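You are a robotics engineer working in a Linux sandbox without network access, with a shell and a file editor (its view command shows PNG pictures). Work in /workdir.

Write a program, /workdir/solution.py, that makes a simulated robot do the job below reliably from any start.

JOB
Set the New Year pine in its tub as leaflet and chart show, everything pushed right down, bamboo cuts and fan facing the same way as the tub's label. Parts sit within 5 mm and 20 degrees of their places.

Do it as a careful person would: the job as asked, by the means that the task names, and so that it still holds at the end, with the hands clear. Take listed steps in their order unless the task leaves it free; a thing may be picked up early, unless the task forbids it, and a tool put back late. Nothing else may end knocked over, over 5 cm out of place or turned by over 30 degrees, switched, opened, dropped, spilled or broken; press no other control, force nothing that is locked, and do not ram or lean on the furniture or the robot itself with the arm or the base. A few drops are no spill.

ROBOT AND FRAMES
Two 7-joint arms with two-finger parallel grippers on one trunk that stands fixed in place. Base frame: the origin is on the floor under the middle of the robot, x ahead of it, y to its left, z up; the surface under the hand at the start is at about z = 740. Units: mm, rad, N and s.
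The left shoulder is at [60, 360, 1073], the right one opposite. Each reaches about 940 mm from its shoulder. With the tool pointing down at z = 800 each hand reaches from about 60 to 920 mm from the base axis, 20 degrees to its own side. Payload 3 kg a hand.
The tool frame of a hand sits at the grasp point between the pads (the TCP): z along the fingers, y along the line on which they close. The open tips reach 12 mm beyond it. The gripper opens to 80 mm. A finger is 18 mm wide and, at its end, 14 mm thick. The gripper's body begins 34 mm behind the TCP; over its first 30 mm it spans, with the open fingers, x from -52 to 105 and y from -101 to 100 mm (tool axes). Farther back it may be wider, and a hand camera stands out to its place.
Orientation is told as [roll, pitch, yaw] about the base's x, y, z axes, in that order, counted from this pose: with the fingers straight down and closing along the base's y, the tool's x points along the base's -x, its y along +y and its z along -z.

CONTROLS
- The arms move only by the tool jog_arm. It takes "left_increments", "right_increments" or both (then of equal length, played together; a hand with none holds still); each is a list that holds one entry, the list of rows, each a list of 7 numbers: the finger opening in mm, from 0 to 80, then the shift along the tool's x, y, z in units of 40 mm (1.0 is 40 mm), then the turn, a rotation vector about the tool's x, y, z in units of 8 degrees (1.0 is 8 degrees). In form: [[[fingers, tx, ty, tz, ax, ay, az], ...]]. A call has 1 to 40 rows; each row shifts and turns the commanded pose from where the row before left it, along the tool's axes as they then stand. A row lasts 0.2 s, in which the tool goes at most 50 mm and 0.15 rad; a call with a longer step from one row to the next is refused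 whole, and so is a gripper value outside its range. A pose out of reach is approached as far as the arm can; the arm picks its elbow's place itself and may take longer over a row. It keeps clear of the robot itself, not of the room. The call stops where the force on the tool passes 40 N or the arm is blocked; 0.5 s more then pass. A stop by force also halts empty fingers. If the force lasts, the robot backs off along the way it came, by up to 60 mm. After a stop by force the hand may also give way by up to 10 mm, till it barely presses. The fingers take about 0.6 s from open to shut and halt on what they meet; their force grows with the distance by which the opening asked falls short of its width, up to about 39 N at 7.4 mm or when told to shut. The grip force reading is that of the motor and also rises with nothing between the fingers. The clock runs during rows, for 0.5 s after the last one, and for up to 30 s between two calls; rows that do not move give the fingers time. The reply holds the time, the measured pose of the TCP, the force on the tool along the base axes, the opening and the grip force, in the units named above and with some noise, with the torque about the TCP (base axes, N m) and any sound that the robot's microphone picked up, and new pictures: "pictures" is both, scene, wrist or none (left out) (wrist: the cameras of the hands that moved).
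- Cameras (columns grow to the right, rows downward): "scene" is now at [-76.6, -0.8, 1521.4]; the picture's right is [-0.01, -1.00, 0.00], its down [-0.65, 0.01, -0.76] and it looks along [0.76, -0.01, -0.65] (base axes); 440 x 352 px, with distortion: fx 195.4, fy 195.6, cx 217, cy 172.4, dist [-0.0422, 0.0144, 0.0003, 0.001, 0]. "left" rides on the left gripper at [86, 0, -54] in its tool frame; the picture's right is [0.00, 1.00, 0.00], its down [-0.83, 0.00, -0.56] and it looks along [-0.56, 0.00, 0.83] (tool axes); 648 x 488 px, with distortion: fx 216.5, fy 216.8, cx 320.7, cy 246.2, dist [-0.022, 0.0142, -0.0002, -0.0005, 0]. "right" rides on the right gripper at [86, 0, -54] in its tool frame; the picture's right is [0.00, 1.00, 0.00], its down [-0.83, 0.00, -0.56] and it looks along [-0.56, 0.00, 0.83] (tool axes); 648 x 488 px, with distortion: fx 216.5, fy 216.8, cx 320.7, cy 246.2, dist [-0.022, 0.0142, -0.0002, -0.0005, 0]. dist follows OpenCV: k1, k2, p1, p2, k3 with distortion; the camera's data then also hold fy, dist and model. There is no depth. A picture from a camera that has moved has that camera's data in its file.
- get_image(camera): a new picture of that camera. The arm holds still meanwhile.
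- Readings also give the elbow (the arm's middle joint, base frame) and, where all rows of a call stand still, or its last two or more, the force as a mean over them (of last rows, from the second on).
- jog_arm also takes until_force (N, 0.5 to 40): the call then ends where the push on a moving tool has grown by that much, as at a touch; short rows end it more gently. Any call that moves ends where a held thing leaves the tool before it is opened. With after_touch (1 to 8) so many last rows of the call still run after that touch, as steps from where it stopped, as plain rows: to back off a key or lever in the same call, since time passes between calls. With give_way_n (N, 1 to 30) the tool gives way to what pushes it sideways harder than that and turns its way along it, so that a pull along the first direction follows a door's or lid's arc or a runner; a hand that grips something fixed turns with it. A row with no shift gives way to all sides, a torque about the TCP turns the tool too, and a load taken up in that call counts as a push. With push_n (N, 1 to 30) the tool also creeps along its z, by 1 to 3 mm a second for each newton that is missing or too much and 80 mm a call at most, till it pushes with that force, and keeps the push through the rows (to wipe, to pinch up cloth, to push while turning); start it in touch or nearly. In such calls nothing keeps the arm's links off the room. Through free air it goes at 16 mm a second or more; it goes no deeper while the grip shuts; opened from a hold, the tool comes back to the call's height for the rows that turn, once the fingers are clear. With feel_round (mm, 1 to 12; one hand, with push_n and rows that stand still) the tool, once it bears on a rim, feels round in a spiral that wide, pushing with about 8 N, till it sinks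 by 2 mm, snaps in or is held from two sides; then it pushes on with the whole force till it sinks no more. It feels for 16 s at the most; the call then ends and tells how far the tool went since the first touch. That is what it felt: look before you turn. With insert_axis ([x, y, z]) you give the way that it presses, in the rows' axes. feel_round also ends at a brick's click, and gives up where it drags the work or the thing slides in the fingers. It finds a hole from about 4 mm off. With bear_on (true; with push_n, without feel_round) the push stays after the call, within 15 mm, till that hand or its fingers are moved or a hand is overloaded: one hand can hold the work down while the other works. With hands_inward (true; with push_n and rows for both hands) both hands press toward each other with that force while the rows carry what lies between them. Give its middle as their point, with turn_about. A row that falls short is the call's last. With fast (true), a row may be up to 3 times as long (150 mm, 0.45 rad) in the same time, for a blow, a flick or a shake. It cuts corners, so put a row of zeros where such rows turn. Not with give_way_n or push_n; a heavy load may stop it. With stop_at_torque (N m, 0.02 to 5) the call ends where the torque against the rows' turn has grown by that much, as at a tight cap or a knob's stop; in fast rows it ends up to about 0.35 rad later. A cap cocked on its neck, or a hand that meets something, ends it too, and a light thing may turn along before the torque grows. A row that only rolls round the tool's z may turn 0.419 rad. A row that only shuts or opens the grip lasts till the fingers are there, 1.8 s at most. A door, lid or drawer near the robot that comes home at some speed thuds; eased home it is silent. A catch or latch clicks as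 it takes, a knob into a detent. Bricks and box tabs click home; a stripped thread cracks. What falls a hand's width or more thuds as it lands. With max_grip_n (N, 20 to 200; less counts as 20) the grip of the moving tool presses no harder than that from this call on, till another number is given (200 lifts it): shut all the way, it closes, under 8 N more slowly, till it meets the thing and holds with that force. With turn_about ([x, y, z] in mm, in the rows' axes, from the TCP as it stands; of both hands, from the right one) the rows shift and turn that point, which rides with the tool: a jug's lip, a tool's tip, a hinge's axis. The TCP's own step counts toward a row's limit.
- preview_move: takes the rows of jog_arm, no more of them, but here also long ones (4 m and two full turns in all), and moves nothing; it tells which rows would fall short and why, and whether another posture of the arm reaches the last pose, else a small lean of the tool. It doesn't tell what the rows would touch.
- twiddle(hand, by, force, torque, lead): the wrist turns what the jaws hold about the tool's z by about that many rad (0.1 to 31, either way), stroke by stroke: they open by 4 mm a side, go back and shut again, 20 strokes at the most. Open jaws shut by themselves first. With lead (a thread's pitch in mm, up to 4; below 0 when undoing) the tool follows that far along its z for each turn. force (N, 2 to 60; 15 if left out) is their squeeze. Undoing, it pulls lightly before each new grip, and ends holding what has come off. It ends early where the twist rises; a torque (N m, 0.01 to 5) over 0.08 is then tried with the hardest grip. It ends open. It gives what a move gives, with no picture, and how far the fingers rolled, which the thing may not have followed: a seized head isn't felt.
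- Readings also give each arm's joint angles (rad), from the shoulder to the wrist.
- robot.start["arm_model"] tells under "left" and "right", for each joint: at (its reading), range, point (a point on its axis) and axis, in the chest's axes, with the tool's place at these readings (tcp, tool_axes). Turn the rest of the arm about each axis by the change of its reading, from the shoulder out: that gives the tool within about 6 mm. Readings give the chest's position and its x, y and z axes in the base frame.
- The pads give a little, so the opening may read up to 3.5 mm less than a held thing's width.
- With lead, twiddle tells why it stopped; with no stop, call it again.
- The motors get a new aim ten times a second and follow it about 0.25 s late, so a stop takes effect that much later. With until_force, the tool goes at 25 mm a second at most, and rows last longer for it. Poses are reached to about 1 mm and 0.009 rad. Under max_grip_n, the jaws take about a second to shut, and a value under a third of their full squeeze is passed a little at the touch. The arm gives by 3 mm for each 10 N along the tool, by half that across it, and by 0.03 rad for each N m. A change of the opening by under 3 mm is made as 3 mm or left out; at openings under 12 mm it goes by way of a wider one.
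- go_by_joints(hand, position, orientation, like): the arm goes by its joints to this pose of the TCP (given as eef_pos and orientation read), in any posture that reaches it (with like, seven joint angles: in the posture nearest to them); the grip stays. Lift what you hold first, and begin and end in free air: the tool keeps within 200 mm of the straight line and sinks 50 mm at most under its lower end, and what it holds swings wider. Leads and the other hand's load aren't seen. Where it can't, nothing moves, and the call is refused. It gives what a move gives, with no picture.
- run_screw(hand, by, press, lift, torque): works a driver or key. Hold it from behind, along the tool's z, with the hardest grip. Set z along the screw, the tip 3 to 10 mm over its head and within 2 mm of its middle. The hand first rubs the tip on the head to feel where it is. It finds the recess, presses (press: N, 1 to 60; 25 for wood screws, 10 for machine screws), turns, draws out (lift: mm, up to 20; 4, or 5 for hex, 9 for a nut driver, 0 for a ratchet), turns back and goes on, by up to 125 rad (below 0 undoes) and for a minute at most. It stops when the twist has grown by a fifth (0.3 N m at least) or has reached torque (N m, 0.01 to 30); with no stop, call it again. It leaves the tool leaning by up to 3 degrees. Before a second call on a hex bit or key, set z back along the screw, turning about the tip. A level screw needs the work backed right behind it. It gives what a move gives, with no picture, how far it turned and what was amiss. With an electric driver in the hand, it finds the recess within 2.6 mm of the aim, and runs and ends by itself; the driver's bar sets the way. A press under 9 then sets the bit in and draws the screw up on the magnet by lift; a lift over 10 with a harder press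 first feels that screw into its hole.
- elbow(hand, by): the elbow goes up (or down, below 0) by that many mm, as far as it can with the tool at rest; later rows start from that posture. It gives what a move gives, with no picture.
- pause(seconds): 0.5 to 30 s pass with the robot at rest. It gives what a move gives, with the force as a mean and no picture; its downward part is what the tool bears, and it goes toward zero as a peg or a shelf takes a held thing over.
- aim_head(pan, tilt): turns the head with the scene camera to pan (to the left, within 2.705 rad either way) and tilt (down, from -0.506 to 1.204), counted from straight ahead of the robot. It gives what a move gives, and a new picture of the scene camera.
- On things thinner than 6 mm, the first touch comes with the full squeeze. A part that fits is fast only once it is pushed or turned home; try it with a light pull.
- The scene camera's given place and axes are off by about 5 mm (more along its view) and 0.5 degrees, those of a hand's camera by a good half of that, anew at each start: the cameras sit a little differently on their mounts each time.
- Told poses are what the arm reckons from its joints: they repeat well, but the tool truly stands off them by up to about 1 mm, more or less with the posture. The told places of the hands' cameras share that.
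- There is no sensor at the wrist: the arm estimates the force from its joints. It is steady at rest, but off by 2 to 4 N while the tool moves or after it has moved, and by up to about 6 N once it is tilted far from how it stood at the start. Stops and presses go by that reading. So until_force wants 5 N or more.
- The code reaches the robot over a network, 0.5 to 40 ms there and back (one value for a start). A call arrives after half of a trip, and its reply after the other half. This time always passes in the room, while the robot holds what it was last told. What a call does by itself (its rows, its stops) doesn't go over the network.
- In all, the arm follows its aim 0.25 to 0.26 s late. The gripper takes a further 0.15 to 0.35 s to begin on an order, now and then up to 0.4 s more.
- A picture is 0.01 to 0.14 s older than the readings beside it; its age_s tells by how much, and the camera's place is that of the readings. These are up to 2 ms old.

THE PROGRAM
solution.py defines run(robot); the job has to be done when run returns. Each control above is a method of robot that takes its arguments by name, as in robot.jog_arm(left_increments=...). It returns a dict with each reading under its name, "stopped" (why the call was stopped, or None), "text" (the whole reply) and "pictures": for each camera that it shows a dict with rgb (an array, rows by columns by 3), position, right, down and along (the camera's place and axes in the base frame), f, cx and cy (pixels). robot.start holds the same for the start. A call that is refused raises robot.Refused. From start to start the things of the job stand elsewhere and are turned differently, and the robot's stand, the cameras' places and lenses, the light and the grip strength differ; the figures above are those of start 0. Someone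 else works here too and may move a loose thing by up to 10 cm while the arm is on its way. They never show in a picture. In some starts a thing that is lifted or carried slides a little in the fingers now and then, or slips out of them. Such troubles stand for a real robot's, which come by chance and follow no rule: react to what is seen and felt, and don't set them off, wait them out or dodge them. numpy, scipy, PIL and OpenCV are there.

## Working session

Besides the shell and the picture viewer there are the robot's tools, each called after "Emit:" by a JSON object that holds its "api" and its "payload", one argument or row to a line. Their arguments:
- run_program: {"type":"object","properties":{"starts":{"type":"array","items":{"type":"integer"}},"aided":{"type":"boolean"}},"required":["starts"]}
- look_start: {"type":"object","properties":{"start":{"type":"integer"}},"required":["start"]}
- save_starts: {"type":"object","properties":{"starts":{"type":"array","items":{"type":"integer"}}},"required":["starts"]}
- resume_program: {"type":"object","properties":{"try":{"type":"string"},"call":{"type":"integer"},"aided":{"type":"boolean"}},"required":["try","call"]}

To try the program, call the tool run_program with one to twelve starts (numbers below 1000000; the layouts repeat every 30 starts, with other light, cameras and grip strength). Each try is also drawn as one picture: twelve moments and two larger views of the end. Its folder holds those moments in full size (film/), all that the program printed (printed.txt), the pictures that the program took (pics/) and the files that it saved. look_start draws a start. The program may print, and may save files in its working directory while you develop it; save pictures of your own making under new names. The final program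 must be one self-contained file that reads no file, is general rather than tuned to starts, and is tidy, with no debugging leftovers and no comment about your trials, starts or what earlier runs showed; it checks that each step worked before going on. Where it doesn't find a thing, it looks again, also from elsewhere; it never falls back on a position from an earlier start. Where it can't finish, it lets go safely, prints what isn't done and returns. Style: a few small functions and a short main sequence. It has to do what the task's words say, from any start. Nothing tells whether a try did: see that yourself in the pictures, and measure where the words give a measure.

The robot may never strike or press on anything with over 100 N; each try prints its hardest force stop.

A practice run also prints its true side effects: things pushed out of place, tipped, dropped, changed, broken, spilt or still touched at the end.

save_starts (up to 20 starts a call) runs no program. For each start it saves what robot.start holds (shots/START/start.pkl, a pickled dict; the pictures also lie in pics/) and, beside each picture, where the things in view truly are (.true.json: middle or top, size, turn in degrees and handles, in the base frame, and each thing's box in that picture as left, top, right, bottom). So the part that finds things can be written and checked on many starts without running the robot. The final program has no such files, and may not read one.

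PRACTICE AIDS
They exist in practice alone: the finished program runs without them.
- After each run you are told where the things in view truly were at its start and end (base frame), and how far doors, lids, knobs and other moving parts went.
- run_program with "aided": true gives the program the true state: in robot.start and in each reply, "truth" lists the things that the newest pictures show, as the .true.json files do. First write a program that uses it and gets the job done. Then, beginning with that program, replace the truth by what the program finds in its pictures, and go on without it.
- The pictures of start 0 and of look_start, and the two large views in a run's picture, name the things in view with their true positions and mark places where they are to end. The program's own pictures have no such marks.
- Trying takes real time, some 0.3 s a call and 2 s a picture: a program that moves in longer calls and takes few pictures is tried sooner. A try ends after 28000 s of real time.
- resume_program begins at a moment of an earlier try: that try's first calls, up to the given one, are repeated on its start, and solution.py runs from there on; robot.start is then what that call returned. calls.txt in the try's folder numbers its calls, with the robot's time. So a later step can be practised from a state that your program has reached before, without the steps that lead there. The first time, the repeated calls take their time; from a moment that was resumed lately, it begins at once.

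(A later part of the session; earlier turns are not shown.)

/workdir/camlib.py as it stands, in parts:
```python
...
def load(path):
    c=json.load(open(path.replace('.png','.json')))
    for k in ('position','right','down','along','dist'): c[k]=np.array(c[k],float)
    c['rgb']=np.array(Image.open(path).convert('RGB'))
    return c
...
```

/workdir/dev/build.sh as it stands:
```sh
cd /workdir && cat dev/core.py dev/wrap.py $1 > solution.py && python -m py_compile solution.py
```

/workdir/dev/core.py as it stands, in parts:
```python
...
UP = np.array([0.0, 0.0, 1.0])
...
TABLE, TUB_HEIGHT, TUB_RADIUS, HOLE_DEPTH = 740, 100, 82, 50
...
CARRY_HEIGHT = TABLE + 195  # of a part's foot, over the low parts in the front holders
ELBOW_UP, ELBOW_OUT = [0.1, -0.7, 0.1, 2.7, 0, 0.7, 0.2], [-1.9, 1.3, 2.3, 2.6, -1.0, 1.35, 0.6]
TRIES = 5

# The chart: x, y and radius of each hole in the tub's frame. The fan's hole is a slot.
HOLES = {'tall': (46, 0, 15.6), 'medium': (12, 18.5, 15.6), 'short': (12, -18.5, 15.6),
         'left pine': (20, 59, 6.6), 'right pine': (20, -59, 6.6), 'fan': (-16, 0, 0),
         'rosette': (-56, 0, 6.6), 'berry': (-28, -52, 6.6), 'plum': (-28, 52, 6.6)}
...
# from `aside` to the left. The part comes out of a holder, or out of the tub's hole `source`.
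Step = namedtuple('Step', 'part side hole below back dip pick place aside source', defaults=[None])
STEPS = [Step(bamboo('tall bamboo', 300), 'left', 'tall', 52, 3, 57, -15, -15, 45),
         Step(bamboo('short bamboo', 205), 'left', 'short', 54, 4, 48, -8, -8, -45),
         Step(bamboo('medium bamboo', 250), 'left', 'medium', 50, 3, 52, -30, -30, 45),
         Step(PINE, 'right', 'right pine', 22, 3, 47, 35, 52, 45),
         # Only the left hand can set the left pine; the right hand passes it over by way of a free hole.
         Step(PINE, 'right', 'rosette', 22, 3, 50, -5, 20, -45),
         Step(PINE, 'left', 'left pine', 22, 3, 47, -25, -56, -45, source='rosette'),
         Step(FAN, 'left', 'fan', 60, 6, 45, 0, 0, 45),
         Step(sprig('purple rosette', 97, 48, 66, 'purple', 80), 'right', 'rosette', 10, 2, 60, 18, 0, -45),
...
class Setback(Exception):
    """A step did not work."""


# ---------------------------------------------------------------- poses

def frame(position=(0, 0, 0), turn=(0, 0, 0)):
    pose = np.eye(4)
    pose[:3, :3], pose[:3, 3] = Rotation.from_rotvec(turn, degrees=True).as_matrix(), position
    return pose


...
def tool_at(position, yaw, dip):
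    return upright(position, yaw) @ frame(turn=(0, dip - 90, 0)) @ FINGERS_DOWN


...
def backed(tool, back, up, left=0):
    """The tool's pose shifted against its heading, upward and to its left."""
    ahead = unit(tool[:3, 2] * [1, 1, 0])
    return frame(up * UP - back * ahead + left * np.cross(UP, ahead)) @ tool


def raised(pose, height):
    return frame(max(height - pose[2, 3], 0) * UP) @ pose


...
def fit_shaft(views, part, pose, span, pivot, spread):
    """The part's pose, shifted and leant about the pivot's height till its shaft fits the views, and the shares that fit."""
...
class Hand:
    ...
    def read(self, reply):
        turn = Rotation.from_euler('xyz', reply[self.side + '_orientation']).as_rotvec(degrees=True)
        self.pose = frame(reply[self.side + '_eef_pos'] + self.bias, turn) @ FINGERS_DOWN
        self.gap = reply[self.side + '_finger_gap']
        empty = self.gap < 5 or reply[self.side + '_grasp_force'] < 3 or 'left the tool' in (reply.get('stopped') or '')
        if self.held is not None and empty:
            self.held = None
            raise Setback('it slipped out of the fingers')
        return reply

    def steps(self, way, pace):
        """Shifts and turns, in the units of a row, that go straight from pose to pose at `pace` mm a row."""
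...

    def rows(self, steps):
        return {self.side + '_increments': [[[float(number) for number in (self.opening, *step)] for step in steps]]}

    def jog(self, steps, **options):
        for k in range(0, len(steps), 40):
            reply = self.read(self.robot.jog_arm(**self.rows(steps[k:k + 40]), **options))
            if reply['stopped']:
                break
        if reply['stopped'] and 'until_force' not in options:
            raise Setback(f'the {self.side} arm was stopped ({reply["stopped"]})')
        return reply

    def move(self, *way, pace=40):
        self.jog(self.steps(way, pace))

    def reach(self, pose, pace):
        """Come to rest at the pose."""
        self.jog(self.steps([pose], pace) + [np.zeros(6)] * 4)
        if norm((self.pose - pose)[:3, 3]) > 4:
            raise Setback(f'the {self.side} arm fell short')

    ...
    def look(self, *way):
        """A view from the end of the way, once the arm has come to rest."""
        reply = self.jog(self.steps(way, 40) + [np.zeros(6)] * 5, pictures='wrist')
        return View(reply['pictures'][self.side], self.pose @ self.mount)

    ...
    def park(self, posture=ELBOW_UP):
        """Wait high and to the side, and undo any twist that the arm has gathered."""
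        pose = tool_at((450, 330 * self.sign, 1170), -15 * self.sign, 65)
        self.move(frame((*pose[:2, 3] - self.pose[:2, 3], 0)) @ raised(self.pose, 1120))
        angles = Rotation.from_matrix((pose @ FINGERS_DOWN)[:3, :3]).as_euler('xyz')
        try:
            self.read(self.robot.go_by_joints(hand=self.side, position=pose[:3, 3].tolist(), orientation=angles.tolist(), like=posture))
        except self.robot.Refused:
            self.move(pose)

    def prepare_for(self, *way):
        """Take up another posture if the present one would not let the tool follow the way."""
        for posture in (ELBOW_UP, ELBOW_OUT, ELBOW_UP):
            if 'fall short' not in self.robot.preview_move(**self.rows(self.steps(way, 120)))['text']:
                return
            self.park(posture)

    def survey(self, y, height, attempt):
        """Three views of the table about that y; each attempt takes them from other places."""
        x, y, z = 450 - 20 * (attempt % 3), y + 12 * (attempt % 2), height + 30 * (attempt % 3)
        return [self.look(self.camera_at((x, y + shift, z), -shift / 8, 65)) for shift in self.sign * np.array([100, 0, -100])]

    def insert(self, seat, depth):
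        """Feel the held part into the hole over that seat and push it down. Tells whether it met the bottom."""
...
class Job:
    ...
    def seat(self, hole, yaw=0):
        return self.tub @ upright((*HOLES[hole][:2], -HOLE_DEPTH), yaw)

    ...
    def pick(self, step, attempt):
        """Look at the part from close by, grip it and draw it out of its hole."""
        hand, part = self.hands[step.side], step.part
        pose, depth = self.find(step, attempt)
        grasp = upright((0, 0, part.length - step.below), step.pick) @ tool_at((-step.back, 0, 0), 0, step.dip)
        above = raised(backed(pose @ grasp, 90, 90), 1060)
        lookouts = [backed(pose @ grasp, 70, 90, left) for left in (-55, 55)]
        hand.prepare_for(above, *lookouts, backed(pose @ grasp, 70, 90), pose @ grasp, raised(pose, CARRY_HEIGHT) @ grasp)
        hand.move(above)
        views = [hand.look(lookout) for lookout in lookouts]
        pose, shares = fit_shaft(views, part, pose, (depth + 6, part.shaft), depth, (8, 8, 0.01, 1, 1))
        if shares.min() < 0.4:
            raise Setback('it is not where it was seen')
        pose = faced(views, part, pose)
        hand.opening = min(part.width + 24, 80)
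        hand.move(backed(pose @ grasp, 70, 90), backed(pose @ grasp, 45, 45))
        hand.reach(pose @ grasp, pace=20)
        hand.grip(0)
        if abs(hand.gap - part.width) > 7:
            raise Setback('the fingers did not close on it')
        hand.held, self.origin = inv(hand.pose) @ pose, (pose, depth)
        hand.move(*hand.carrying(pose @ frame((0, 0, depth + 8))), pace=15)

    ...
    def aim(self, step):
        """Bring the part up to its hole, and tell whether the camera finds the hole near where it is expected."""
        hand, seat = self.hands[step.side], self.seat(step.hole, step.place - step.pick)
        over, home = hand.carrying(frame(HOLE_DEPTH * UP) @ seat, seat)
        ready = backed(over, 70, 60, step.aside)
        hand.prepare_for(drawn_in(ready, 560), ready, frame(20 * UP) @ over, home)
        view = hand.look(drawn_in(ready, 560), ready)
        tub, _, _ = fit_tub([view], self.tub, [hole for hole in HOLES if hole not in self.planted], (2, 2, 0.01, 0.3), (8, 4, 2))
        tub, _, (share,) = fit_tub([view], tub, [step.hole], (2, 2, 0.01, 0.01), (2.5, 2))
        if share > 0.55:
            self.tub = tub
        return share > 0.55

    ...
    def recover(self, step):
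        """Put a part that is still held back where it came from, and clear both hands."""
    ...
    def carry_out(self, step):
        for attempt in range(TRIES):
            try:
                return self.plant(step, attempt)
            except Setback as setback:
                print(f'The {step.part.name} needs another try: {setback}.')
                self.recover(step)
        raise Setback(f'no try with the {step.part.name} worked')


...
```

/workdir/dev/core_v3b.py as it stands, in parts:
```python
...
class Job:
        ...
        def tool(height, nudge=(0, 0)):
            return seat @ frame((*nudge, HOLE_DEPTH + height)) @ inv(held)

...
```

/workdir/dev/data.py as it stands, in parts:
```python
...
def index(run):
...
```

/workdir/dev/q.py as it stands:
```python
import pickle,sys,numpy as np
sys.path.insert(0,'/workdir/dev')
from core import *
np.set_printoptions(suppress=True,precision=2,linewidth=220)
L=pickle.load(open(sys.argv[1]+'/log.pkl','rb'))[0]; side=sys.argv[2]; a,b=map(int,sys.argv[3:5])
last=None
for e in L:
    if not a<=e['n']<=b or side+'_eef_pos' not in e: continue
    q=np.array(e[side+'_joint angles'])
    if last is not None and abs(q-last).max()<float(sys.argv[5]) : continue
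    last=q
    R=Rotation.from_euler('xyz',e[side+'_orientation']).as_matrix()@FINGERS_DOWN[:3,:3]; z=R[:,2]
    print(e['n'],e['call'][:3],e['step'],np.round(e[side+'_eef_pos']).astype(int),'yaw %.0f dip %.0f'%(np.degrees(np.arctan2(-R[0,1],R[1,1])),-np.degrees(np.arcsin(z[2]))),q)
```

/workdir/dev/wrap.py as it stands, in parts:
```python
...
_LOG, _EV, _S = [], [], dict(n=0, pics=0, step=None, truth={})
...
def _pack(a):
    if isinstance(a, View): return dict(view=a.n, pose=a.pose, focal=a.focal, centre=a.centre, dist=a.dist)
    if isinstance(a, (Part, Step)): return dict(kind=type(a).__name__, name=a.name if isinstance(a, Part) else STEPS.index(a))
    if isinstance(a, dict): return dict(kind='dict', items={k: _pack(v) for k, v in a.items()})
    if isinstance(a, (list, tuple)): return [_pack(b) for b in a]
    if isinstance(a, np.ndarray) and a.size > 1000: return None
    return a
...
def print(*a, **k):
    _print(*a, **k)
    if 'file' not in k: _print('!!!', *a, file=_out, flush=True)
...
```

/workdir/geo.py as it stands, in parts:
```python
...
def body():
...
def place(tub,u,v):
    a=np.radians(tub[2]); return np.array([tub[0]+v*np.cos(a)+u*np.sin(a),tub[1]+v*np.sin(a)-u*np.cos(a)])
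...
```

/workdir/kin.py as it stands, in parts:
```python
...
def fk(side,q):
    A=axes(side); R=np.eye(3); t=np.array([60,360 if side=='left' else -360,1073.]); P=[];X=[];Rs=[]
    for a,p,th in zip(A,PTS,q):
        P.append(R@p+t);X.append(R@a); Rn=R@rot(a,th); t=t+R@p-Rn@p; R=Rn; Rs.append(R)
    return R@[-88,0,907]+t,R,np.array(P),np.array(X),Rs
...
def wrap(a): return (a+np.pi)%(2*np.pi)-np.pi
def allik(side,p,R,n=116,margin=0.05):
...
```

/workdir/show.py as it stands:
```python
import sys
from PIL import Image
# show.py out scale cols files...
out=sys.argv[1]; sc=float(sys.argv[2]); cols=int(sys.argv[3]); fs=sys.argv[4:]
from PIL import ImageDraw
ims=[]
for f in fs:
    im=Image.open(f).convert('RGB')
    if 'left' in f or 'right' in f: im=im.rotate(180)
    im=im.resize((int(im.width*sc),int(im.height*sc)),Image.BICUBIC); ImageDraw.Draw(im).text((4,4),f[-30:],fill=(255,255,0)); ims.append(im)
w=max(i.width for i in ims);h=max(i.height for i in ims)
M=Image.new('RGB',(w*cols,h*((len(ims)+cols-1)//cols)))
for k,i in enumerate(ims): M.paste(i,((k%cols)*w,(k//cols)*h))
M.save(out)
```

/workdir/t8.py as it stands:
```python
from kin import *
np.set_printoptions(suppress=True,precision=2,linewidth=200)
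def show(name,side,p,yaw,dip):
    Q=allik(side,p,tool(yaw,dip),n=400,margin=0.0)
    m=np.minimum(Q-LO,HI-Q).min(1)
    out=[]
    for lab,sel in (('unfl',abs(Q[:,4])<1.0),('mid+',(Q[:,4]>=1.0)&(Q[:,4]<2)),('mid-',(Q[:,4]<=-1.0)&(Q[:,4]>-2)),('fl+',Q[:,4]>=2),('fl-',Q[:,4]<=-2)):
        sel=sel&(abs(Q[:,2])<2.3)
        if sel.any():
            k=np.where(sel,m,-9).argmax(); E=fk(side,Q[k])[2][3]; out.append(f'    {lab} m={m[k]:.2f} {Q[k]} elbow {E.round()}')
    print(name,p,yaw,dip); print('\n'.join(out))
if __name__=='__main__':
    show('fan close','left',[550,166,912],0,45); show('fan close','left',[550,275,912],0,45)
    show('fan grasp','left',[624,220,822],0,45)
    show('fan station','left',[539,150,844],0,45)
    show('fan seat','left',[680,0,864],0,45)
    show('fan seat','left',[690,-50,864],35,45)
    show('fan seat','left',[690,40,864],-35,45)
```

```bash
cd /workdir; python show.py v.png 1 2 runs/015_start9/pics/090_right.png runs/015_start9/pics/095_right.png
```

```text
(no output)
```

View /workdir/v.png

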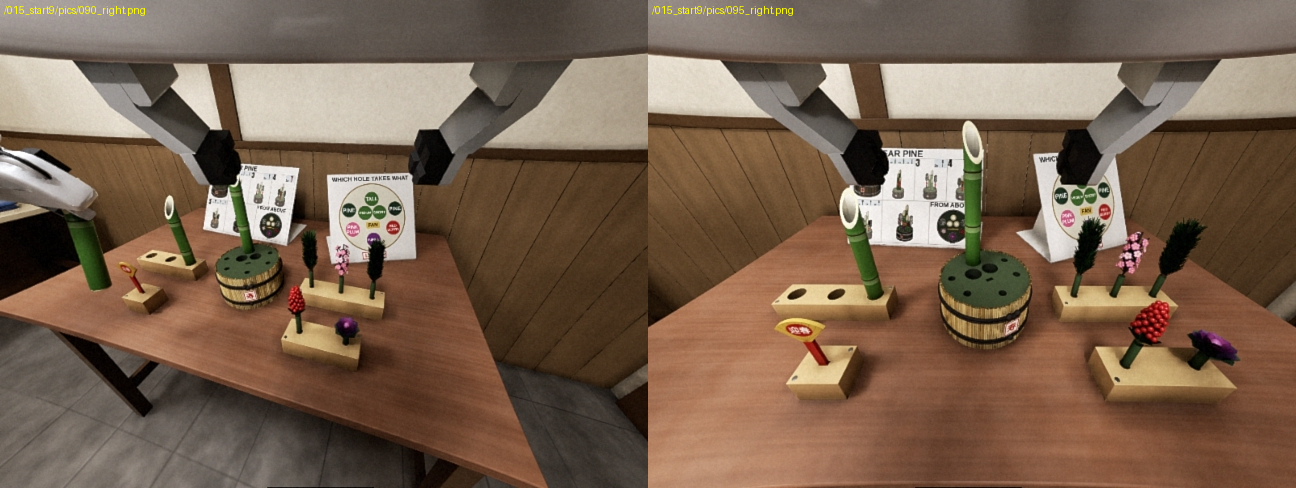

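```bash
cd /workdir; python - <<'E'
s=open('dev/core.py').read()
def sub(a,b):
    global s
    assert s.count(a)==1,a
    s=s.replace(a,b)
sub("tool_at((450, 330 * self.sign, 1170), -15 * self.sign, 65)","tool_at((470, 330 * self.sign, 1170), -15 * self.sign, 55)")
sub("self.rows(self.steps(way, 120))","self.rows(self.steps(way, 40)[:40])")
open('dev/core.py','w').write(s)
from t8 import *
Q=allik('left',[470,330,1170],tool(-15,55),n=60,margin=0.0)
for q in Q:
    E=fk('left',q)[2][3]
    if (q[1]>0 and E[1]>450) or (q[1]<0 and abs(E[1]-360)<50): print(q,E.round())
E
cat > dev/x1.py <<'E'
STEPS[:] = [STEPS[6], STEPS[7], STEPS[8]]
E
sh dev/build.sh dev/x1.py
```

```text
[-2.69  0.84  2.75  2.72 -0.33  0.63  0.04] [ -93.  469. 1340.]
[-2.59  0.88  2.66  2.71 -0.46  0.66  0.14] [ -87.  495. 1332.]
[-2.48  0.92  2.57  2.7  -0.6   0.71  0.23] [ -78.  523. 1320.]
[-2.37  0.98  2.49  2.69 -0.74  0.77  0.33] [ -67.  554. 1303.]
[-2.24  1.06  2.41  2.67 -0.88  0.86  0.43] [ -50.  587. 1280.]
[-2.1   1.18  2.34  2.65 -1.02  1.    0.52] [ -25.  624. 1245.]
[-1.91  1.37  2.29  2.63 -1.19  1.21  0.62] [  19.  662. 1189.]
[-0.18 -0.8   0.21  2.71  0.48  0.66 -0.54] [-104.  313. 1351.]
[-0.06 -0.79  0.1   2.72  0.35  0.63 -0.45] [-105.  342. 1354.]
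[ 0.05 -0.79 -0.    2.73  0.21  0.61 -0.35] [-105.  369. 1355.]
[ 0.15 -0.79 -0.1   2.73  0.08  0.6  -0.25] [-104.  394. 1354.]
```

Emit:
{"api": "run_program", "payload": {
  "starts": [5,8],
  "aided": true
}}

```text
start 5: the program ran to its end; ended at 177 s after 107 calls; force stops 0; side effects: none; picture: runs/016_start5/film.png
truly, at the start (base frame, mm): straw tub middle [701.0, 27.0, 790.0], turned -56.0 degrees; tall bamboo middle [770.0, 360.0, 898.0], turned -90.0 degrees; medium bamboo middle [770.0, 200.0, 873.0], turned -90.0 degrees; short bamboo middle [770.0, 280.0, 850.0], turned -90.0 degrees; pine sprig middle [772.0, -199.0, 851.0], turned -90.0 degrees; pine sprig middle [770.0, -358.0, 851.0], turned -90.0 degrees; gold fan middle [629.0, 220.0, 815.0], turned -90.0 degrees; plum blossom sprig middle [770.0, -280.0, 839.0], turned -90.0 degrees; red berry sprig middle [630.0, -220.0, 829.0], turned -90.0 degrees; purple rosette middle [630.0, -320.0, 796.0], turned -90.0 degrees
truly, at the end (base frame, mm): straw tub middle [701.0, 27.0, 790.0], turned -56.0 degrees; tall bamboo middle [770.0, 360.0, 898.0], turned -90.0 degrees; medium bamboo middle [770.0, 200.0, 873.0], turned -90.0 degrees; short bamboo middle [770.0, 280.0, 850.0], turned -90.0 degrees; pine sprig middle [772.0, -199.0, 851.0], turned -90.0 degrees; pine sprig middle [770.0, -358.0, 851.0], turned -90.0 degrees; gold fan middle [629.0, 220.0, 815.0], turned -90.0 degrees; plum blossom sprig middle [770.0, -280.0, 839.0], turned -90.0 degrees; red berry sprig middle [630.0, -220.0, 829.0], turned -90.0 degrees; purple rosette middle [630.0, -320.0, 796.0], turned -90.0 degrees
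The gold fan needs another try: the left arm fell short.
The gold fan needs another try: the left arm fell short.
The gold fan needs another try: the left arm fell short.
The gold fan needs another try: the left arm fell short.
The gold fan needs another try: the left arm fell short.
Stopped: no try with the gold fan worked. Not planted: gold fan, purple rosette, red berry sprig.

start 8: the program ran to its end; ended at 180 s after 107 calls; force stops 0; side effects: none; picture: runs/016_start8/film.png
truly, at the start (base frame, mm): straw tub middle [736.0, -19.0, 790.0], turned -123.0 degrees; tall bamboo middle [770.0, 360.0, 898.0], turned -90.0 degrees; medium bamboo middle [770.0, 200.0, 873.0], turned -90.0 degrees; short bamboo middle [770.0, 280.0, 850.0], turned -90.0 degrees; pine sprig middle [772.0, -199.0, 851.0], turned -90.0 degrees; pine sprig middle [770.0, -358.0, 851.0], turned -90.0 degrees; gold fan middle [629.0, 220.0, 815.0], turned -90.0 degrees; plum blossom sprig middle [770.0, -280.0, 839.0], turned -90.0 degrees; red berry sprig middle [630.0, -220.0, 829.0], turned -90.0 degrees; purple rosette middle [630.0, -320.0, 796.0], turned -90.0 degrees
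truly, at the end (base frame, mm): straw tub middle [736.0, -19.0, 790.0], turned -123.0 degrees; tall bamboo middle [770.0, 360.0, 898.0], turned -90.0 degrees; medium bamboo middle [770.0, 200.0, 873.0], turned -90.0 degrees; short bamboo middle [770.0, 280.0, 850.0], turned -90.0 degrees; pine sprig middle [772.0, -199.0, 851.0], turned -90.0 degrees; pine sprig middle [770.0, -358.0, 851.0], turned -90.0 degrees; gold fan middle [629.0, 220.0, 815.0], turned -90.0 degrees; plum blossom sprig middle [770.0, -280.0, 839.0], turned -90.0 degrees; red berry sprig middle [630.0, -220.0, 829.0], turned -90.0 degrees; purple rosette middle [630.0, -320.0, 796.0], turned -90.0 degrees
The gold fan needs another try: the left arm fell short.
The gold fan needs another try: the left arm fell short.
The gold fan needs another try: the left arm fell short.
The gold fan needs another try: the left arm fell short.
The gold fan needs another try: the left arm fell short.
Stopped: no try with the gold fan worked. Not planted: gold fan, purple rosette, red berry sprig.
```

```bash
cd /workdir; awk '/===== 0/,0' runs/016_start5/dev.txt | cut -c1-250 | head -12;  python dev/q.py runs/016_start5 left 22 50 0.1 ; sed -n 22,36p runs/016_start5/calls.txt | tr '\n' ';'; grep -n "prepare_for" -A4 dev/core.py | head -8; grep -n "PREVIEW" dev/wrap.py
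```

```text
===== 0 gold fan left 57.2
    25 resemblance 0.49 
    25 spot_part [625.   222.   747.59] 
    30 SHORT left [  0.3  -17.6    0.11] [549.   277.   911.59] [-1.955, -0.347, 2.227, 2.761, 0.024, -0.574, 0.384]
    30 fit_shaft foot [627.79 221.11 747.59] lean [-0.34 -0.1 ] yaw -0.0 | mid-true [-1.61  0.99 -0.41] tilt 1 yaw 0.0 [1.   0.98] 
    30 faced -0.0 
    31 SHORT left [-8.85 -0.69 18.55] [576.35 220.89 866.55] [-1.974, -0.492, 2.327, 2.655, 0.04, -0.567, 0.497]
    32 SHORT left [-48.55  -0.57  58.55] [621.35 220.97 821.55] [-2.002, -0.515, 2.344, 2.634, 0.024, -0.571, 0.517]
!!! The gold fan needs another try: the left arm fell short.
    42 resemblance 0.47 
    42 spot_part [625.   222.   747.59] 
    47 SHORT left [-0.4  -8.9   1.81] [549.   277.   911.59] [-2.014, -0.316, 2.264, 2.768, 0.028, -0.572, 0.34]
22 go_ None [ 470  330 1170] yaw -15 dip 55 [ 0.29 -0.81 -0.23  2.73 -0.1   0.6  -0.12]
23 jog 0 [ 554  353 1017] yaw -12 dip 65 [ 0.39 -0.24 -0.4   2.63  0.01  0.31 -0.24]
24 jog 0 [ 556  276 1018] yaw -0 dip 65 [ 0.24 -0.2  -0.08  2.6  -0.26  0.31  0.38]
25 jog 0 [ 556  199 1016] yaw 13 dip 65 [ 0.17 -0.13  0.15  2.49 -0.49  0.45  0.95]
26 jog 0 [ 555  199 1081] yaw 12 dip 65 [ 0.21 -0.24  0.14  2.43 -0.36  0.61  0.83]
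28 jog 0 [ 529  223 1060] yaw 0 dip 45 [-0.2  -0.35  0.36  2.69 -1.01  0.02  1.2 ]
29 jog 0 [549 167 911] yaw 0 dip 45 [-1.49 -0.61  1.9   2.66 -0.28 -0.44  0.97]
30 jog 0 [549 259 912] yaw 0 dip 45 [-1.96 -0.35  2.23  2.76  0.02 -0.57  0.38]
31 jog 0 [568 220 885] yaw -0 dip 45 [-1.97 -0.49  2.33  2.65  0.04 -0.57  0.5 ]
34 jog 0 [531 220 922] yaw 0 dip 45 [-1.67 -0.33  2.1   2.78  0.21 -0.51  0.34]
35 jog 0 [ 460  221 1060] yaw 0 dip 45 [-0.28 -0.7   0.91  2.9   0.9   0.09 -0.18]
36 jog 0 [ 471  330 1121] yaw -1 dip 45 [-0.27 -0.81  0.49  2.89  0.79  0.27 -0.47]
37 go_ 0 [ 470  330 1170] yaw -15 dip 55 [ 0.28 -0.81 -0.23  2.73 -0.1   0.6  -0.13]
40 jog 0 [ 534  365 1047] yaw -12 dip 65 [ 0.33 -0.37 -0.37  2.66 -0.05  0.4  -0.22]
41 jog 0 [ 536  288 1048] yaw -0 dip 65 [ 0.19 -0.32 -0.05  2.64 -0.2   0.4   0.31]
42 jog 0 [ 535  212 1048] yaw 12 dip 65 [ 0.11 -0.27  0.22  2.55 -0.34  0.5   0.82]
45 jog 0 [ 529  222 1060] yaw -0 dip 45 [-0.32 -0.38  0.49  2.72 -0.83 -0.03  1.06]
46 jog 0 [549 167 912] yaw 0 dip 45 [-1.44 -0.79  1.75  2.61 -0.69 -0.51  1.42]
47 jog 0 [549 268 913] yaw -0 dip 45 [-2.01 -0.32  2.26  2.77  0.03 -0.57  0.34]
48 jog 0 [564 222 889] yaw -0 dip 45 [-1.94 -0.5   2.28  2.67  0.02 -0.58  0.52]
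22 57.2 s go_by_joints;23 60.2 s jog_arm;24 62.1 s jog_arm;25 64.0 s jog_arm;26 65.4 s jog_arm;27 65.4 s preview_move;28 66.7 s jog_arm;29 70.1 s jog_arm;30 71.5 s jog_arm;31 72.7 s jog_arm;32 73.4 s jog_arm;33 74.2 s jog_arm;34 75.3 s jog_arm;35 77.3 s jog_arm;36 78.6 s jog_arm;399:    def prepare_for(self, *way):
400-        """Take up another posture if the present one would not let the tool follow the way."""
401-        for posture in (ELBOW_UP, ELBOW_OUT, ELBOW_UP):
402-            if 'fall short' not in self.robot.preview_move(**self.rows(self.steps(way, 40)[:40]))['text']:
403-                return
--
510:        hand.prepare_for(above, *lookouts, backed(pose @ grasp, 70, 90), pose @ grasp, raised(pose, CARRY_HEIGHT) @ grasp)
511-        hand.move(above)
29:                if 'every row' not in r['text']: _p('   ', _S['n'], 'PREVIEW', r['text'][:200])
```

```bash
cd /workdir
cat > dev/m.py <<'E'
import pickle,sys,numpy as np
sys.path.insert(0,'/workdir'); from kin import LO,HI
for run in sys.argv[1:]:
    L=pickle.load(open(run+'/log.pkl','rb'))[0]; out=[]
    for st in sorted({e['step'] for e in L if e['step'] is not None}):
        best=(9,)
        E=[e for e in L if e['step']==st]
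        for k,e in enumerate(E):
            for side in ('left','right'):
                q=np.array(e[side+'_joint angles']); m=np.minimum(q-LO,HI-q)
                p=e[side+'_eef_pos']
                if abs(p[0]-470)<5 and abs(abs(p[1])-330)<5: continue
                if m.min()<best[0]: best=(m.min(),m.argmin()+1,e['n'],side[0],np.round(p).astype(int))
        out.append(f'{st}: {best[0]:.2f} q{best[1]}'+(f' {best[2]}{best[3]} {best[4]}' if best[0]<0.25 else ''))
    print(run[5:],' | '.join(out))
E
python dev/m.py runs/015_start2 runs/015_start10; python dev/q.py runs/015_start10 left 50 196 0.3; python dev/q.py runs/015_start10 right 110 175 0.3
```

```text
015_start2 0: 0.26 q4 | 1: 0.19 q4 80l [ 449  330 1120] | 2: 0.31 q4 | 3: 0.12 q4 140r [ 447 -330 1117] | 4: 0.11 q4 170r [ 448 -329 1118] | 5: 0.00 q1 188l [ 802   20 1041] | 6: -0.00 q6 258l [573 220 879]
015_start10 0: 0.26 q4 | 1: 0.18 q4 80l [ 451  330 1121] | 2: 0.31 q4 | 3: 0.11 q4 140r [ 451 -331 1120] | 4: 0.11 q4 170r [ 450 -330 1118] | 5: 0.01 q1 188l [ 816   41 1043] | 6: -0.00 q6 239l [549 260 912]
50 jog 0 [ 451  330 1119] yaw -45 dip 56 [ 0.19 -0.76 -0.23  2.77  0.38  0.71 -1.02]
51 go_ 0 [ 450  331 1170] yaw -15 dip 65 [ 0.26 -0.81 -0.18  2.66 -0.09  0.85 -0.12]
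52 jog 1 [ 551  356 1018] yaw -12 dip 65 [ 0.36 -0.25 -0.37  2.64  0.04  0.31 -0.27]
53 jog 1 [ 554  279 1018] yaw -0 dip 65 [ 0.2  -0.21 -0.05  2.61 -0.22  0.32  0.35]
54 jog 1 [ 552  202 1017] yaw 13 dip 65 [ 0.13 -0.15  0.2   2.51 -0.48  0.44  0.94]
57 jog 1 [ 676  292 1061] yaw -8 dip 48 [ 0.1   0.05  0.04  2.35  0.24  0.01 -0.24]
58 jog 1 [688 235 988] yaw -8 dip 48 [ 0.45  0.26 -0.24  2.31  0.04 -0.15  0.06]
59 jog 1 [703 344 988] yaw -8 dip 48 [-0.41  0.28  0.41  2.3  -0.16 -0.14 -0.03]
60 jog 1 [721 287 943] yaw -7 dip 47 [ 0.06  0.41  0.04  2.23 -0.05 -0.23  0.02]
64 jog 1 [573 150 917] yaw -0 dip 60 [-0.13  0.21  0.43  2.37 -1.28  0.23  1.49]
68 jog 1 [ 572  150 1045] yaw 0 dip 60 [-0.13 -0.13  0.52  2.44 -0.41  0.34  0.76]
71 jog 1 [ 685  -15 1051] yaw -38 dip 47 [-0.05  0.42  0.58  1.94 -0.51  0.12  0.23]
72 jog 1 [ 768  -22 1011] yaw -38 dip 47 [ 0.01  0.7   0.53  1.61 -0.52  0.2   0.13]
78 jog 1 [ 681   46 1060] yaw -37 dip 47 [-0.34  0.36  0.8   2.07 -0.39  0.1   0.06]
80 jog 1 [ 451  330 1121] yaw -37 dip 47 [-2.4   1.09  2.29  2.86 -0.6   0.54 -0.24]
81 go_ 1 [ 450  329 1170] yaw -15 dip 65 [ 0.26 -0.8  -0.18  2.65 -0.09  0.85 -0.11]
82 jog 2 [ 550  357 1017] yaw -13 dip 65 [ 0.37 -0.25 -0.38  2.64  0.03  0.31 -0.27]
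83 jog 2 [ 555  279 1018] yaw 0 dip 65 [ 0.2  -0.2  -0.05  2.61 -0.24  0.31  0.37]
84 jog 2 [ 551  202 1017] yaw 12 dip 65 [ 0.14 -0.15  0.18  2.51 -0.46  0.45  0.92]
87 jog 2 [ 695  245 1061] yaw -30 dip 52 [ 0.24  0.11 -0.04  2.16  0.72  0.3  -0.95]
91 jog 2 [766 201 947] yaw -28 dip 52 [ 0.24  0.51  0.04  1.88  0.89  0.14 -1.06]
94 jog 2 [570 149 969] yaw 0 dip 60 [ 0.34  0.05  0.    2.44 -0.83  0.22  1.11]
98 jog 2 [ 570  150 1094] yaw -0 dip 60 [ 0.38 -0.19  0.02  2.39 -0.43  0.49  0.74]
101 jog 2 [ 791   94 1101] yaw -59 dip 51 [ 0.79  0.58 -0.67  1.45  1.06  0.94 -1.3 ]
110 jog 2 [ 449  329 1121] yaw -60 dip 51 [ 0.48 -0.81 -0.56  2.73  0.26  0.78 -1.2 ]
111 go_ 2 [ 450  330 1170] yaw -15 dip 65 [ 0.27 -0.81 -0.19  2.66 -0.1   0.85 -0.11]
125 jog 3 [490  -4 946] yaw -70 dip 55 [ 1.53  0.2  -0.81  2.35  1.37  0.41 -1.69]
126 jog 3 [ 450  329 1120] yaw -70 dip 55 [ 0.62 -0.79 -0.68  2.64  0.12  0.93 -1.24]
127 go_ 3 [ 450  331 1170] yaw -15 dip 65 [ 0.27 -0.81 -0.19  2.66 -0.09  0.85 -0.11]
155 jog 4 [491  -4 947] yaw -70 dip 55 [ 1.58  0.21 -0.86  2.34  1.39  0.41 -1.69]
156 jog 4 [ 452  329 1119] yaw -70 dip 55 [ 0.62 -0.79 -0.68  2.64  0.12  0.91 -1.25]
157 go_ 4 [ 450  330 1170] yaw -15 dip 65 [ 0.26 -0.81 -0.19  2.65 -0.09  0.85 -0.11]
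173 jog 5 [ 668  101 1062] yaw -55 dip 47 [ 0.99  0.2  -0.63  2.05  1.15  0.53 -1.46]
177 jog 5 [720  26 972] yaw -55 dip 47 [ 0.91  0.57 -0.52  1.76  1.41  0.54 -1.55]
180 jog 5 [583 151 949] yaw -0 dip 60 [ 1.51  0.27 -1.08  2.47  0.04  0.07  0.46]
184 jog 5 [ 584  149 1075] yaw -0 dip 60 [ 2.43  0.28 -2.03  2.38  0.1   0.4   0.36]
187 jog 5 [ 767  109 1084] yaw -86 dip 47 [ 2.68 -0.74 -2.21  1.44  0.17  0.95 -1.33]
188 jog 5 [ 816   41 1043] yaw -86 dip 47 [ 2.86 -1.15 -2.01  1.04 -0.3   1.02 -1.12]
196 jog 5 [ 450  329 1120] yaw -86 dip 47 [ 1.04 -1.11 -1.07  2.54 -0.21  1.08 -1.21]
110 jog 2 [ 450 -329 1170] yaw 15 dip 65 [ 0.26 -0.8  -0.19  2.65 -0.08  0.85 -0.12]
112 jog 3 [ 544 -362 1021] yaw 12 dip 65 [ 0.34 -0.28 -0.37  2.66  0.01  0.32 -0.26]
113 jog 3 [ 547 -282 1022] yaw 0 dip 65 [ 0.18 -0.24 -0.04  2.63 -0.22  0.32  0.34]
114 jog 3 [ 544 -203 1020] yaw -13 dip 65 [ 0.1  -0.18  0.23  2.53 -0.44  0.44  0.92]
117 jog 3 [ 702 -249 1061] yaw 35 dip 47 [ 0.28  0.13 -0.09  2.12  1.03  0.35 -1.32]
121 jog 3 [ 768 -201  930] yaw 35 dip 47 [ 0.28  0.55 -0.01  1.81  1.34  0.24 -1.58]
124 jog 3 [ 583 -151  949] yaw 0 dip 60 [ 0.4   0.12 -0.09  2.4  -0.92  0.18  1.19]
128 jog 3 [ 582 -151 1076] yaw -0 dip 60 [ 0.41 -0.13 -0.02  2.37 -0.46  0.45  0.77]
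131 jog 3 [ 674  -52 1085] yaw 22 dip 47 [ 0.35  0.18  0.08  2.1  -0.36  0.11  0.38]
134 jog 3 [ 756  -65 1010] yaw 22 dip 47 [ 0.29  0.49  0.09  1.86 -0.31  0.04  0.26]
138 jog 3 [ 653 -108 1060] yaw 23 dip 47 [ 0.16  0.12  0.21  2.28 -0.23 -0.01  0.2 ]
140 jog 3 [ 451 -331 1120] yaw 23 dip 47 [ 0.05 -0.84  0.04  2.92  0.66  0.4  -0.84]
141 go_ 3 [ 450 -330 1170] yaw 15 dip 65 [ 0.29 -0.81 -0.21  2.65 -0.12  0.85 -0.1 ]
142 jog 4 [ 544 -361 1021] yaw 12 dip 65 [ 0.38 -0.28 -0.41  2.66 -0.01  0.33 -0.25]
143 jog 4 [ 547 -282 1021] yaw -0 dip 65 [ 0.21 -0.24 -0.06  2.63 -0.25  0.32  0.37]
144 jog 4 [ 544 -204 1022] yaw -12 dip 65 [ 0.13 -0.18  0.19  2.53 -0.43  0.45  0.91]
147 jog 4 [ 680 -350 1060] yaw -5 dip 50 [-0.01  0.04 -0.02  2.33 -0.4   0.08  0.45]
149 jog 4 [ 704 -297 1020] yaw -5 dip 50 [ 0.33  0.2  -0.3   2.23 -0.61  0.05  0.74]
151 jog 4 [ 767 -356  929] yaw -5 dip 50 [ 0.16  0.53 -0.24  2.02 -0.51 -0.1   0.6 ]
154 jog 4 [ 574 -153  948] yaw -0 dip 60 [-0.22  0.13  0.54  2.4  -1.07  0.25  1.29]
158 jog 4 [ 574 -150 1075] yaw -0 dip 60 [-0.15 -0.18  0.55  2.41 -0.29  0.41  0.65]
161 jog 4 [ 642   -8 1081] yaw -10 dip 50 [-0.16  0.31  0.85  1.9  -1.1   0.81  1.49]
162 jog 4 [ 719   25 1042] yaw -10 dip 50 [ 0.02  0.62  0.73  1.58 -1.24  0.89  1.48]
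170 jog 4 [ 450 -330 1118] yaw -10 dip 50 [ 0.08 -0.84  0.    2.92 -0.4   0.4   0.56]
171 go_ 4 [ 450 -330 1170] yaw 15 dip 65 [ 0.29 -0.81 -0.21  2.66 -0.12  0.85 -0.09]
```

```bash
cd /workdir; python - <<'E'
s=open('dev/core.py').read()
def sub(a,b):
    global s
    assert s.count(a)==1,a
    s=s.replace(a,b)
def between(a,b,new):
    global s
    i=s.index(a); j=s.index(b,i) if b else len(s)
    s=s[:i]+new+s[j:]
sub("ELBOW_UP, ELBOW_OUT = [0.1, -0.7, 0.1, 2.7, 0, 0.7, 0.2], [-1.9, 1.3, 2.3, 2.6, -1.0, 1.35, 0.6]\nTRIES = 5\n",
"""TRIES = 5

# Joint angles at the waiting place. Only with the elbow out can the wrist hold the fingers flat, low and near the body.
ELBOW_UP, ELBOW_OUT = [0.1, -0.8, 0, 2.7, 0.1, 0.6, -0.3], [-2.0, 1.25, 2.3, 2.6, -1.1, 1.1, 0.55]
""")
sub("'part side hole below back dip pick place aside source', defaults=[None])","'part side hole below back dip pick place aside source elbow_out', defaults=[None, False])")
sub("60, 6, 45, 0, 0, 45)","60, 6, 45, 0, 0, 45, elbow_out=True)")
sub('''    """A step did not work."""
''','''    """A step did not work."""


class OutOfReach(Setback):
    """The arm could not get there in its present posture."""
''')
sub("raise Setback(f'the {self.side} arm fell short')","raise OutOfReach(f'the {self.side} arm fell short')")
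between("    def prepare_for(","    def survey(","")
sub("        self.gap = reply[self.side + '_finger_gap']\n","""        self.gap, joints = reply[self.side + '_finger_gap'], reply[self.side + '_joint angles']
        self.twisted = max(abs(joints[0]), abs(joints[2])) > 1
""")
sub("""    def rows(self, steps):
        return {self.side + '_increments': [[[float(number) for number in (self.opening, *step)] for step in steps]]}

    def jog(self, steps, **options):
        for k in range(0, len(steps), 40):
            reply = self.read(self.robot.jog_arm(**self.rows(steps[k:k + 40]), **options))
""","""    def jog(self, steps, **options):
        rows = [[float(number) for number in (self.opening, *step)] for step in steps]
        for k in range(0, len(rows), 40):
            reply = self.read(self.robot.jog_arm(**{self.side + '_increments': [rows[k:k + 40]]}, **options))
""")
between("        above = raised(backed(pose @ grasp, 90, 90), 1060)","        pose, shares = fit_shaft(views, part, pose, (depth","""        if step.elbow_out:
            hand.park(ELBOW_OUT)
        hand.move(raised(backed(pose @ grasp, 90, 90), 1060))
        views = [hand.look(backed(pose @ grasp, 70, 90, left)) for left in (-55, 55)]
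""")
between("        hand, seat = self.hands[step.side], self.seat(step.hole, step.place - step.pick)\n        over, home","        view = hand.look(drawn_in","""        hand, seat = self.hands[step.side], self.seat(step.hole, step.place - step.pick)
        ready = backed(frame(HOLE_DEPTH * UP) @ seat @ inv(hand.held), 70, 60, step.aside)
        if hand.twisted:
            hand.park()
""")
sub("""                self.recover(step)
""","""                self.recover(step)
                step = step._replace(elbow_out=step.elbow_out != isinstance(setback, OutOfReach))
""")
open('dev/core.py','w').write(s)
w=open('dev/wrap.py').read()
w=w.replace("name=a.name if isinstance(a, Part) else STEPS.index(a))","name=a.name if isinstance(a, Part) else _S['step'])")
open('dev/wrap.py','w').write(w)
E
sh dev/build.sh dev/x1.py
```

```text
(no output)
```

Emit:
{"api": "run_program", "payload": {
  "starts": [5,7],
  "aided": true
}}

```text
start 5: the program ran to its end; ended at 296 s after 141 calls; force stops 0; side effects: none; picture: runs/017_start5/film.png
truly, at the start (base frame, mm): straw tub middle [701.0, 27.0, 790.0], turned -56.0 degrees; tall bamboo middle [770.0, 360.0, 898.0], turned -90.0 degrees; medium bamboo middle [770.0, 200.0, 873.0], turned -90.0 degrees; short bamboo middle [770.0, 280.0, 850.0], turned -90.0 degrees; pine sprig middle [772.0, -199.0, 851.0], turned -90.0 degrees; pine sprig middle [770.0, -358.0, 851.0], turned -90.0 degrees; gold fan middle [629.0, 220.0, 815.0], turned -90.0 degrees; plum blossom sprig middle [770.0, -280.0, 839.0], turned -90.0 degrees; red berry sprig middle [630.0, -220.0, 829.0], turned -90.0 degrees; purple rosette middle [630.0, -320.0, 796.0], turned -90.0 degrees
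truly, at the end (base frame, mm): straw tub middle [701.0, 27.0, 790.0], turned -56.0 degrees; tall bamboo middle [770.0, 360.0, 898.0], turned -90.0 degrees; medium bamboo middle [770.0, 200.0, 873.0], turned -90.0 degrees; short bamboo middle [770.0, 280.0, 850.0], turned -90.0 degrees; pine sprig middle [772.0, -199.0, 851.0], turned -90.0 degrees; pine sprig middle [770.0, -358.0, 851.0], turned -90.0 degrees; gold fan middle [686.0, 18.0, 857.0], turned -56.0 degrees; plum blossom sprig middle [770.0, -280.0, 839.0], turned -90.0 degrees; red berry sprig middle [707.0, -32.0, 871.0], turned -48.0 degrees; purple rosette middle [654.0, -4.0, 838.0], turned -73.0 degrees
The purple rosette needs another try: it was not found.
The red berry sprig needs another try: it slipped out of the fingers.
The New Year pine is set up.

start 7: the program ran to its end; ended at 251 s after 112 calls; force stops 0; side effects: none; picture: runs/017_start7/film.png
truly, at the start (base frame, mm): straw tub middle [695.0, -21.0, 790.0], turned -98.0 degrees; tall bamboo middle [770.0, 360.0, 898.0], turned -90.0 degrees; medium bamboo middle [770.0, 200.0, 873.0], turned -90.0 degrees; short bamboo middle [770.0, 280.0, 850.0], turned -90.0 degrees; pine sprig middle [772.0, -198.0, 851.0], turned -90.0 degrees; pine sprig middle [770.0, -358.0, 851.0], turned -90.0 degrees; gold fan middle [629.0, 220.0, 815.0], turned -90.0 degrees; plum blossom sprig middle [770.0, -280.0, 839.0], turned -90.0 degrees; red berry sprig middle [630.0, -220.0, 829.0], turned -90.0 degrees; purple rosette middle [630.0, -320.0, 796.0], turned -90.0 degrees
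truly, at the end (base frame, mm): straw tub middle [695.0, -21.0, 790.0], turned -98.0 degrees; tall bamboo middle [770.0, 360.0, 898.0], turned -90.0 degrees; medium bamboo middle [770.0, 200.0, 873.0], turned -90.0 degrees; short bamboo middle [770.0, 280.0, 850.0], turned -90.0 degrees; pine sprig middle [772.0, -198.0, 851.0], turned -90.0 degrees; pine sprig middle [770.0, -358.0, 851.0], turned -90.0 degrees; gold fan middle [678.0, -19.0, 857.0], turned -98.0 degrees; plum blossom sprig middle [770.0, -280.0, 839.0], turned -90.0 degrees; red berry sprig middle [659.0, -69.0, 872.0], turned -89.0 degrees; purple rosette middle [640.0, -13.0, 838.0], turned -116.0 degrees
The New Year pine is set up.
```

```bash
cd /workdir; awk '/===== 0/,0' runs/017_start5/dev.txt | cut -c1-200; python dev/m.py runs/017_start5 runs/017_start7;  python dev/q.py runs/017_start7 left 22 60 0.3
```

```text
===== 0 gold fan left 53.1
    25 resemblance 0.48 
    25 spot_part [625.   222.   746.91] 
    31 fit_shaft foot [627.13 220.19 746.91] lean [-0.43  0.13] yaw 0.0 | mid-true [-2.37  0.35 -1.09] tilt 1 yaw 0.0 [1.   0.92] 
    31 faced -0.5 
    35 pick foot off [-0.8  -0.59 -0.07] lean [ 0.3  -0.03] gap 11.4 
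    39 fit_shaft foot [545.73 150.98 770.37] lean [14.47  0.49] yaw -0.2 | mid-true [-1.34  0.55 -0.8 ] tilt 15 yaw 0.0 [0.89 0.87] 
    40 measure foot off [ 0.49  0.03 -0.13] lean [-0.17  0.43] gap 11.4 
    42 REFUSED go_by_joints it found no way there; nothing moved
    44 fit_tub [-1.37  1.31 -1.09 -0.1 ] [1.] 9 holes 
    44 fit_tub [-1.18  1.53 -1.09 -0.1 ] [1.] 1 holes 
    45 free [-0.71 -0.77 71.43] [ 0.14 -0.05] [2.8, -0.7, 0.2]
    46 free [-0.06  0.09 56.44] [ 0.02 -0.13] [2.1, -0.7, 0.4]
    47 free [ 0.54 -0.33 37.39] [-0.38  0.15] [2.0, -3.4, -0.1]
    48 touch [ 0.48 -0.78  2.99] [-0.38  0.15] [2.7, -0.7, 2.8]
    52 resemblance 0.80 
    END [-1.74 -0.05  0.  ] tilt 2 yaw 0.0 [790.0, 924.0] tub [701.0, 27.0] 34.0
===== 1 purple rosette right 128.6
    57 resemblance 0.18 
    57 spot_part None 
!!! The purple rosette needs another try: it was not found.
    68 resemblance 0.22 
    68 spot_part [ 640.   -324.    746.91] 
    72 fit_shaft foot [ 630.23 -317.87  746.91] lean [0.04 0.02] yaw -0.0 | mid-true [ 0.26  2.15 -0.59] tilt 0 yaw 0.0 [1. 1.] 
    76 pick foot off [ 0.24 -0.01  0.03] lean [-0.05  0.01] gap 46.0 
    80 fit_shaft foot [ 545.78 -150.03  768.65] lean [-0.31 -0.25] yaw -18.0 | mid-true [ 0.52  0.76 -2.85] tilt 0 yaw -18.0 [1. 1.] 
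    81 measure foot off [ 0.94  0.08 -1.53] lean [-0.17 -0.25] gap 46.0 
    82 fit_tub [-1.38  0.97 -1.09 -0.24] [0.78] 8 holes 
    82 fit_tub [-1.37  1.13 -1.09 -0.24] [1.] 1 holes 
    83 free [ 0.06 -0.21 69.83] [0.05 0.12] [-0.8, 0.4, 2.4]
    84 free [-0.26  0.17 57.03] [0.03 0.01] [0.5, -0.3, 2.2]
    85 free [ 0.07 -0.13 37.03] [0.03 0.01] [0.8, 0.1, 2.1]
    86 touch [ 0.28 -0.23 -2.15] [-0.33 -0.  ] [0.4, 0.8, 3.1]
    90 resemblance 0.12 
    93 resemblance 0.23 
    END [-0.57  0.31 -0.5 ] tilt 0 yaw -17.0 [790.0, 887.0] tub [701.0, 27.0] 34.0
===== 2 red berry sprig right 203.4
    96 resemblance 0.49 
    96 spot_part [ 631.   -216.    746.91] 
    100 fit_shaft foot [ 629.36 -218.99  746.91] lean [-0.14  0.01] yaw 0.0 | mid-true [-0.84  1.03 -0.59] tilt 0 yaw 0.0 [1. 1.] 
    104 STOP stopped in row 3 (right hand): the held thing left the tool; the commanded pose is now the [0.0, 0.9, 0.3]
!!! The red berry sprig needs another try: it slipped out of the fingers.
    114 resemblance 0.42 
    114 spot_part [ 631.   -213.    746.91] 
    118 fit_shaft foot [ 628.46 -219.16  746.95] lean [-1.12  2.56] yaw 0.0 | mid-true [-0.13  1.47 -0.65] tilt 4 yaw -1.0 [0.97 0.98] 
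    122 pick foot off [ 0.27  0.43 -0.  ] lean [-0.03  0.01] gap 33.4 
    126 fit_shaft foot [ 548.07 -151.36  769.61] lean [3.52 0.18] yaw -10.1 | mid-true [ 1.07  0.89 -1.05] tilt 3 yaw -11.0 [1. 1.] 
    127 measure foot off [ 3.1  -0.32 -0.34] lean [-1.29  0.08] gap 33.4 
    129 REFUSED go_by_joints it found no way there; nothing moved
    131 fit_tub [-1.27 -0.88 -1.09 -0.31] [0.91] 7 holes 
    131 fit_tub [-1.22 -0.59 -1.09 -0.31] [1.] 1 holes 
    132 free [-0.72 -0.45 70.85] [0.12 0.11] [0.5, -0.9, 1.7]
    133 free [ 0.95  1.12 56.47] [-0.27 -0.3 ] [0.8, -0.2, 2.7]
    134 free [-0.83 -0.28 35.55] [0.08 0.  ] [-0.6, 0.3, 3.1]
    135 touch [ 0.05 -0.23 -2.45] [0.12 0.11] [-0.2, 0.5, 3.0]
    139 resemblance 0.48 
    END [ 0.14 -0.23 -0.5 ] tilt 0 yaw 8.0 [790.0, 953.0] tub [701.0, 27.0] 34.0
!!! The New Year pine is set up.
017_start5 0: 0.10 q7 30l [549 167 911] | 1: 0.19 q7 77r [ 544 -152  861] | 2: 0.30 q6
017_start7 0: 0.13 q7 30l [550 166 911] | 1: 0.18 q7 66r [ 542 -150  858] | 2: 0.24 q3 106r [658 -70 931]
22 go_ None [ 470  330 1170] yaw -15 dip 55 [ 0.11 -0.79 -0.06  2.73  0.13  0.61 -0.28]
23 jog 0 [ 555  356 1014] yaw -13 dip 65 [ 0.17 -0.22 -0.16  2.63  0.2   0.3  -0.39]
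24 jog 0 [ 557  280 1015] yaw 0 dip 65 [ 0.   -0.2   0.16  2.61 -0.13  0.3   0.28]
25 jog 0 [ 554  203 1015] yaw 12 dip 65 [-0.09 -0.15  0.41  2.51 -0.41  0.41  0.89]
27 jog 0 [ 470  329 1120] yaw 12 dip 65 [ 0.02 -0.68  0.09  2.71 -0.11  0.69  0.38]
28 go_ 0 [ 470  330 1170] yaw -15 dip 55 [-2.01  1.27  2.31  2.64 -1.11  1.09  0.58]
29 jog 0 [ 529  222 1061] yaw 0 dip 45 [-1.74  0.76  2.06  2.62 -1.68  0.76  1.48]
30 jog 0 [550 166 911] yaw 0 dip 45 [-1.06  0.69  1.42  2.5  -2.13  0.81  1.95]
31 jog 0 [549 277 912] yaw -0 dip 45 [-1.45  0.82  1.48  2.59 -2.27  0.72  1.76]
32 jog 0 [578 220 866] yaw -1 dip 44 [-1.11  0.91  1.28  2.46 -2.35  0.85  1.86]
36 jog 0 [558 152 844] yaw 0 dip 60 [-0.84  0.83  1.19  2.35 -1.9   0.77  1.72]
40 jog 0 [557 149 969] yaw 0 dip 61 [-1.13  0.67  1.58  2.4  -1.49  0.8   1.45]
41 jog 0 [ 469  330 1120] yaw 0 dip 61 [-1.99  1.18  2.27  2.67 -1.18  1.16  0.89]
44 jog 0 [607  36 974] yaw -8 dip 46 [-0.68  0.73  1.33  2.16 -1.86  0.8   1.67]
45 jog 0 [672 -18 935] yaw -8 dip 45 [-0.37  0.93  1.13  1.85 -1.92  0.85  1.61]
51 jog 0 [ 561   -2 1059] yaw -8 dip 46 [-0.78  0.59  1.58  2.19 -1.61  0.86  1.59]
53 jog 0 [ 471  330 1121] yaw -8 dip 46 [-2.07  1.32  2.18  2.8  -1.48  0.94  0.85]
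54 go_ 0 [ 470  330 1170] yaw -15 dip 55 [ 0.1  -0.79 -0.05  2.73  0.14  0.61 -0.3 ]
```

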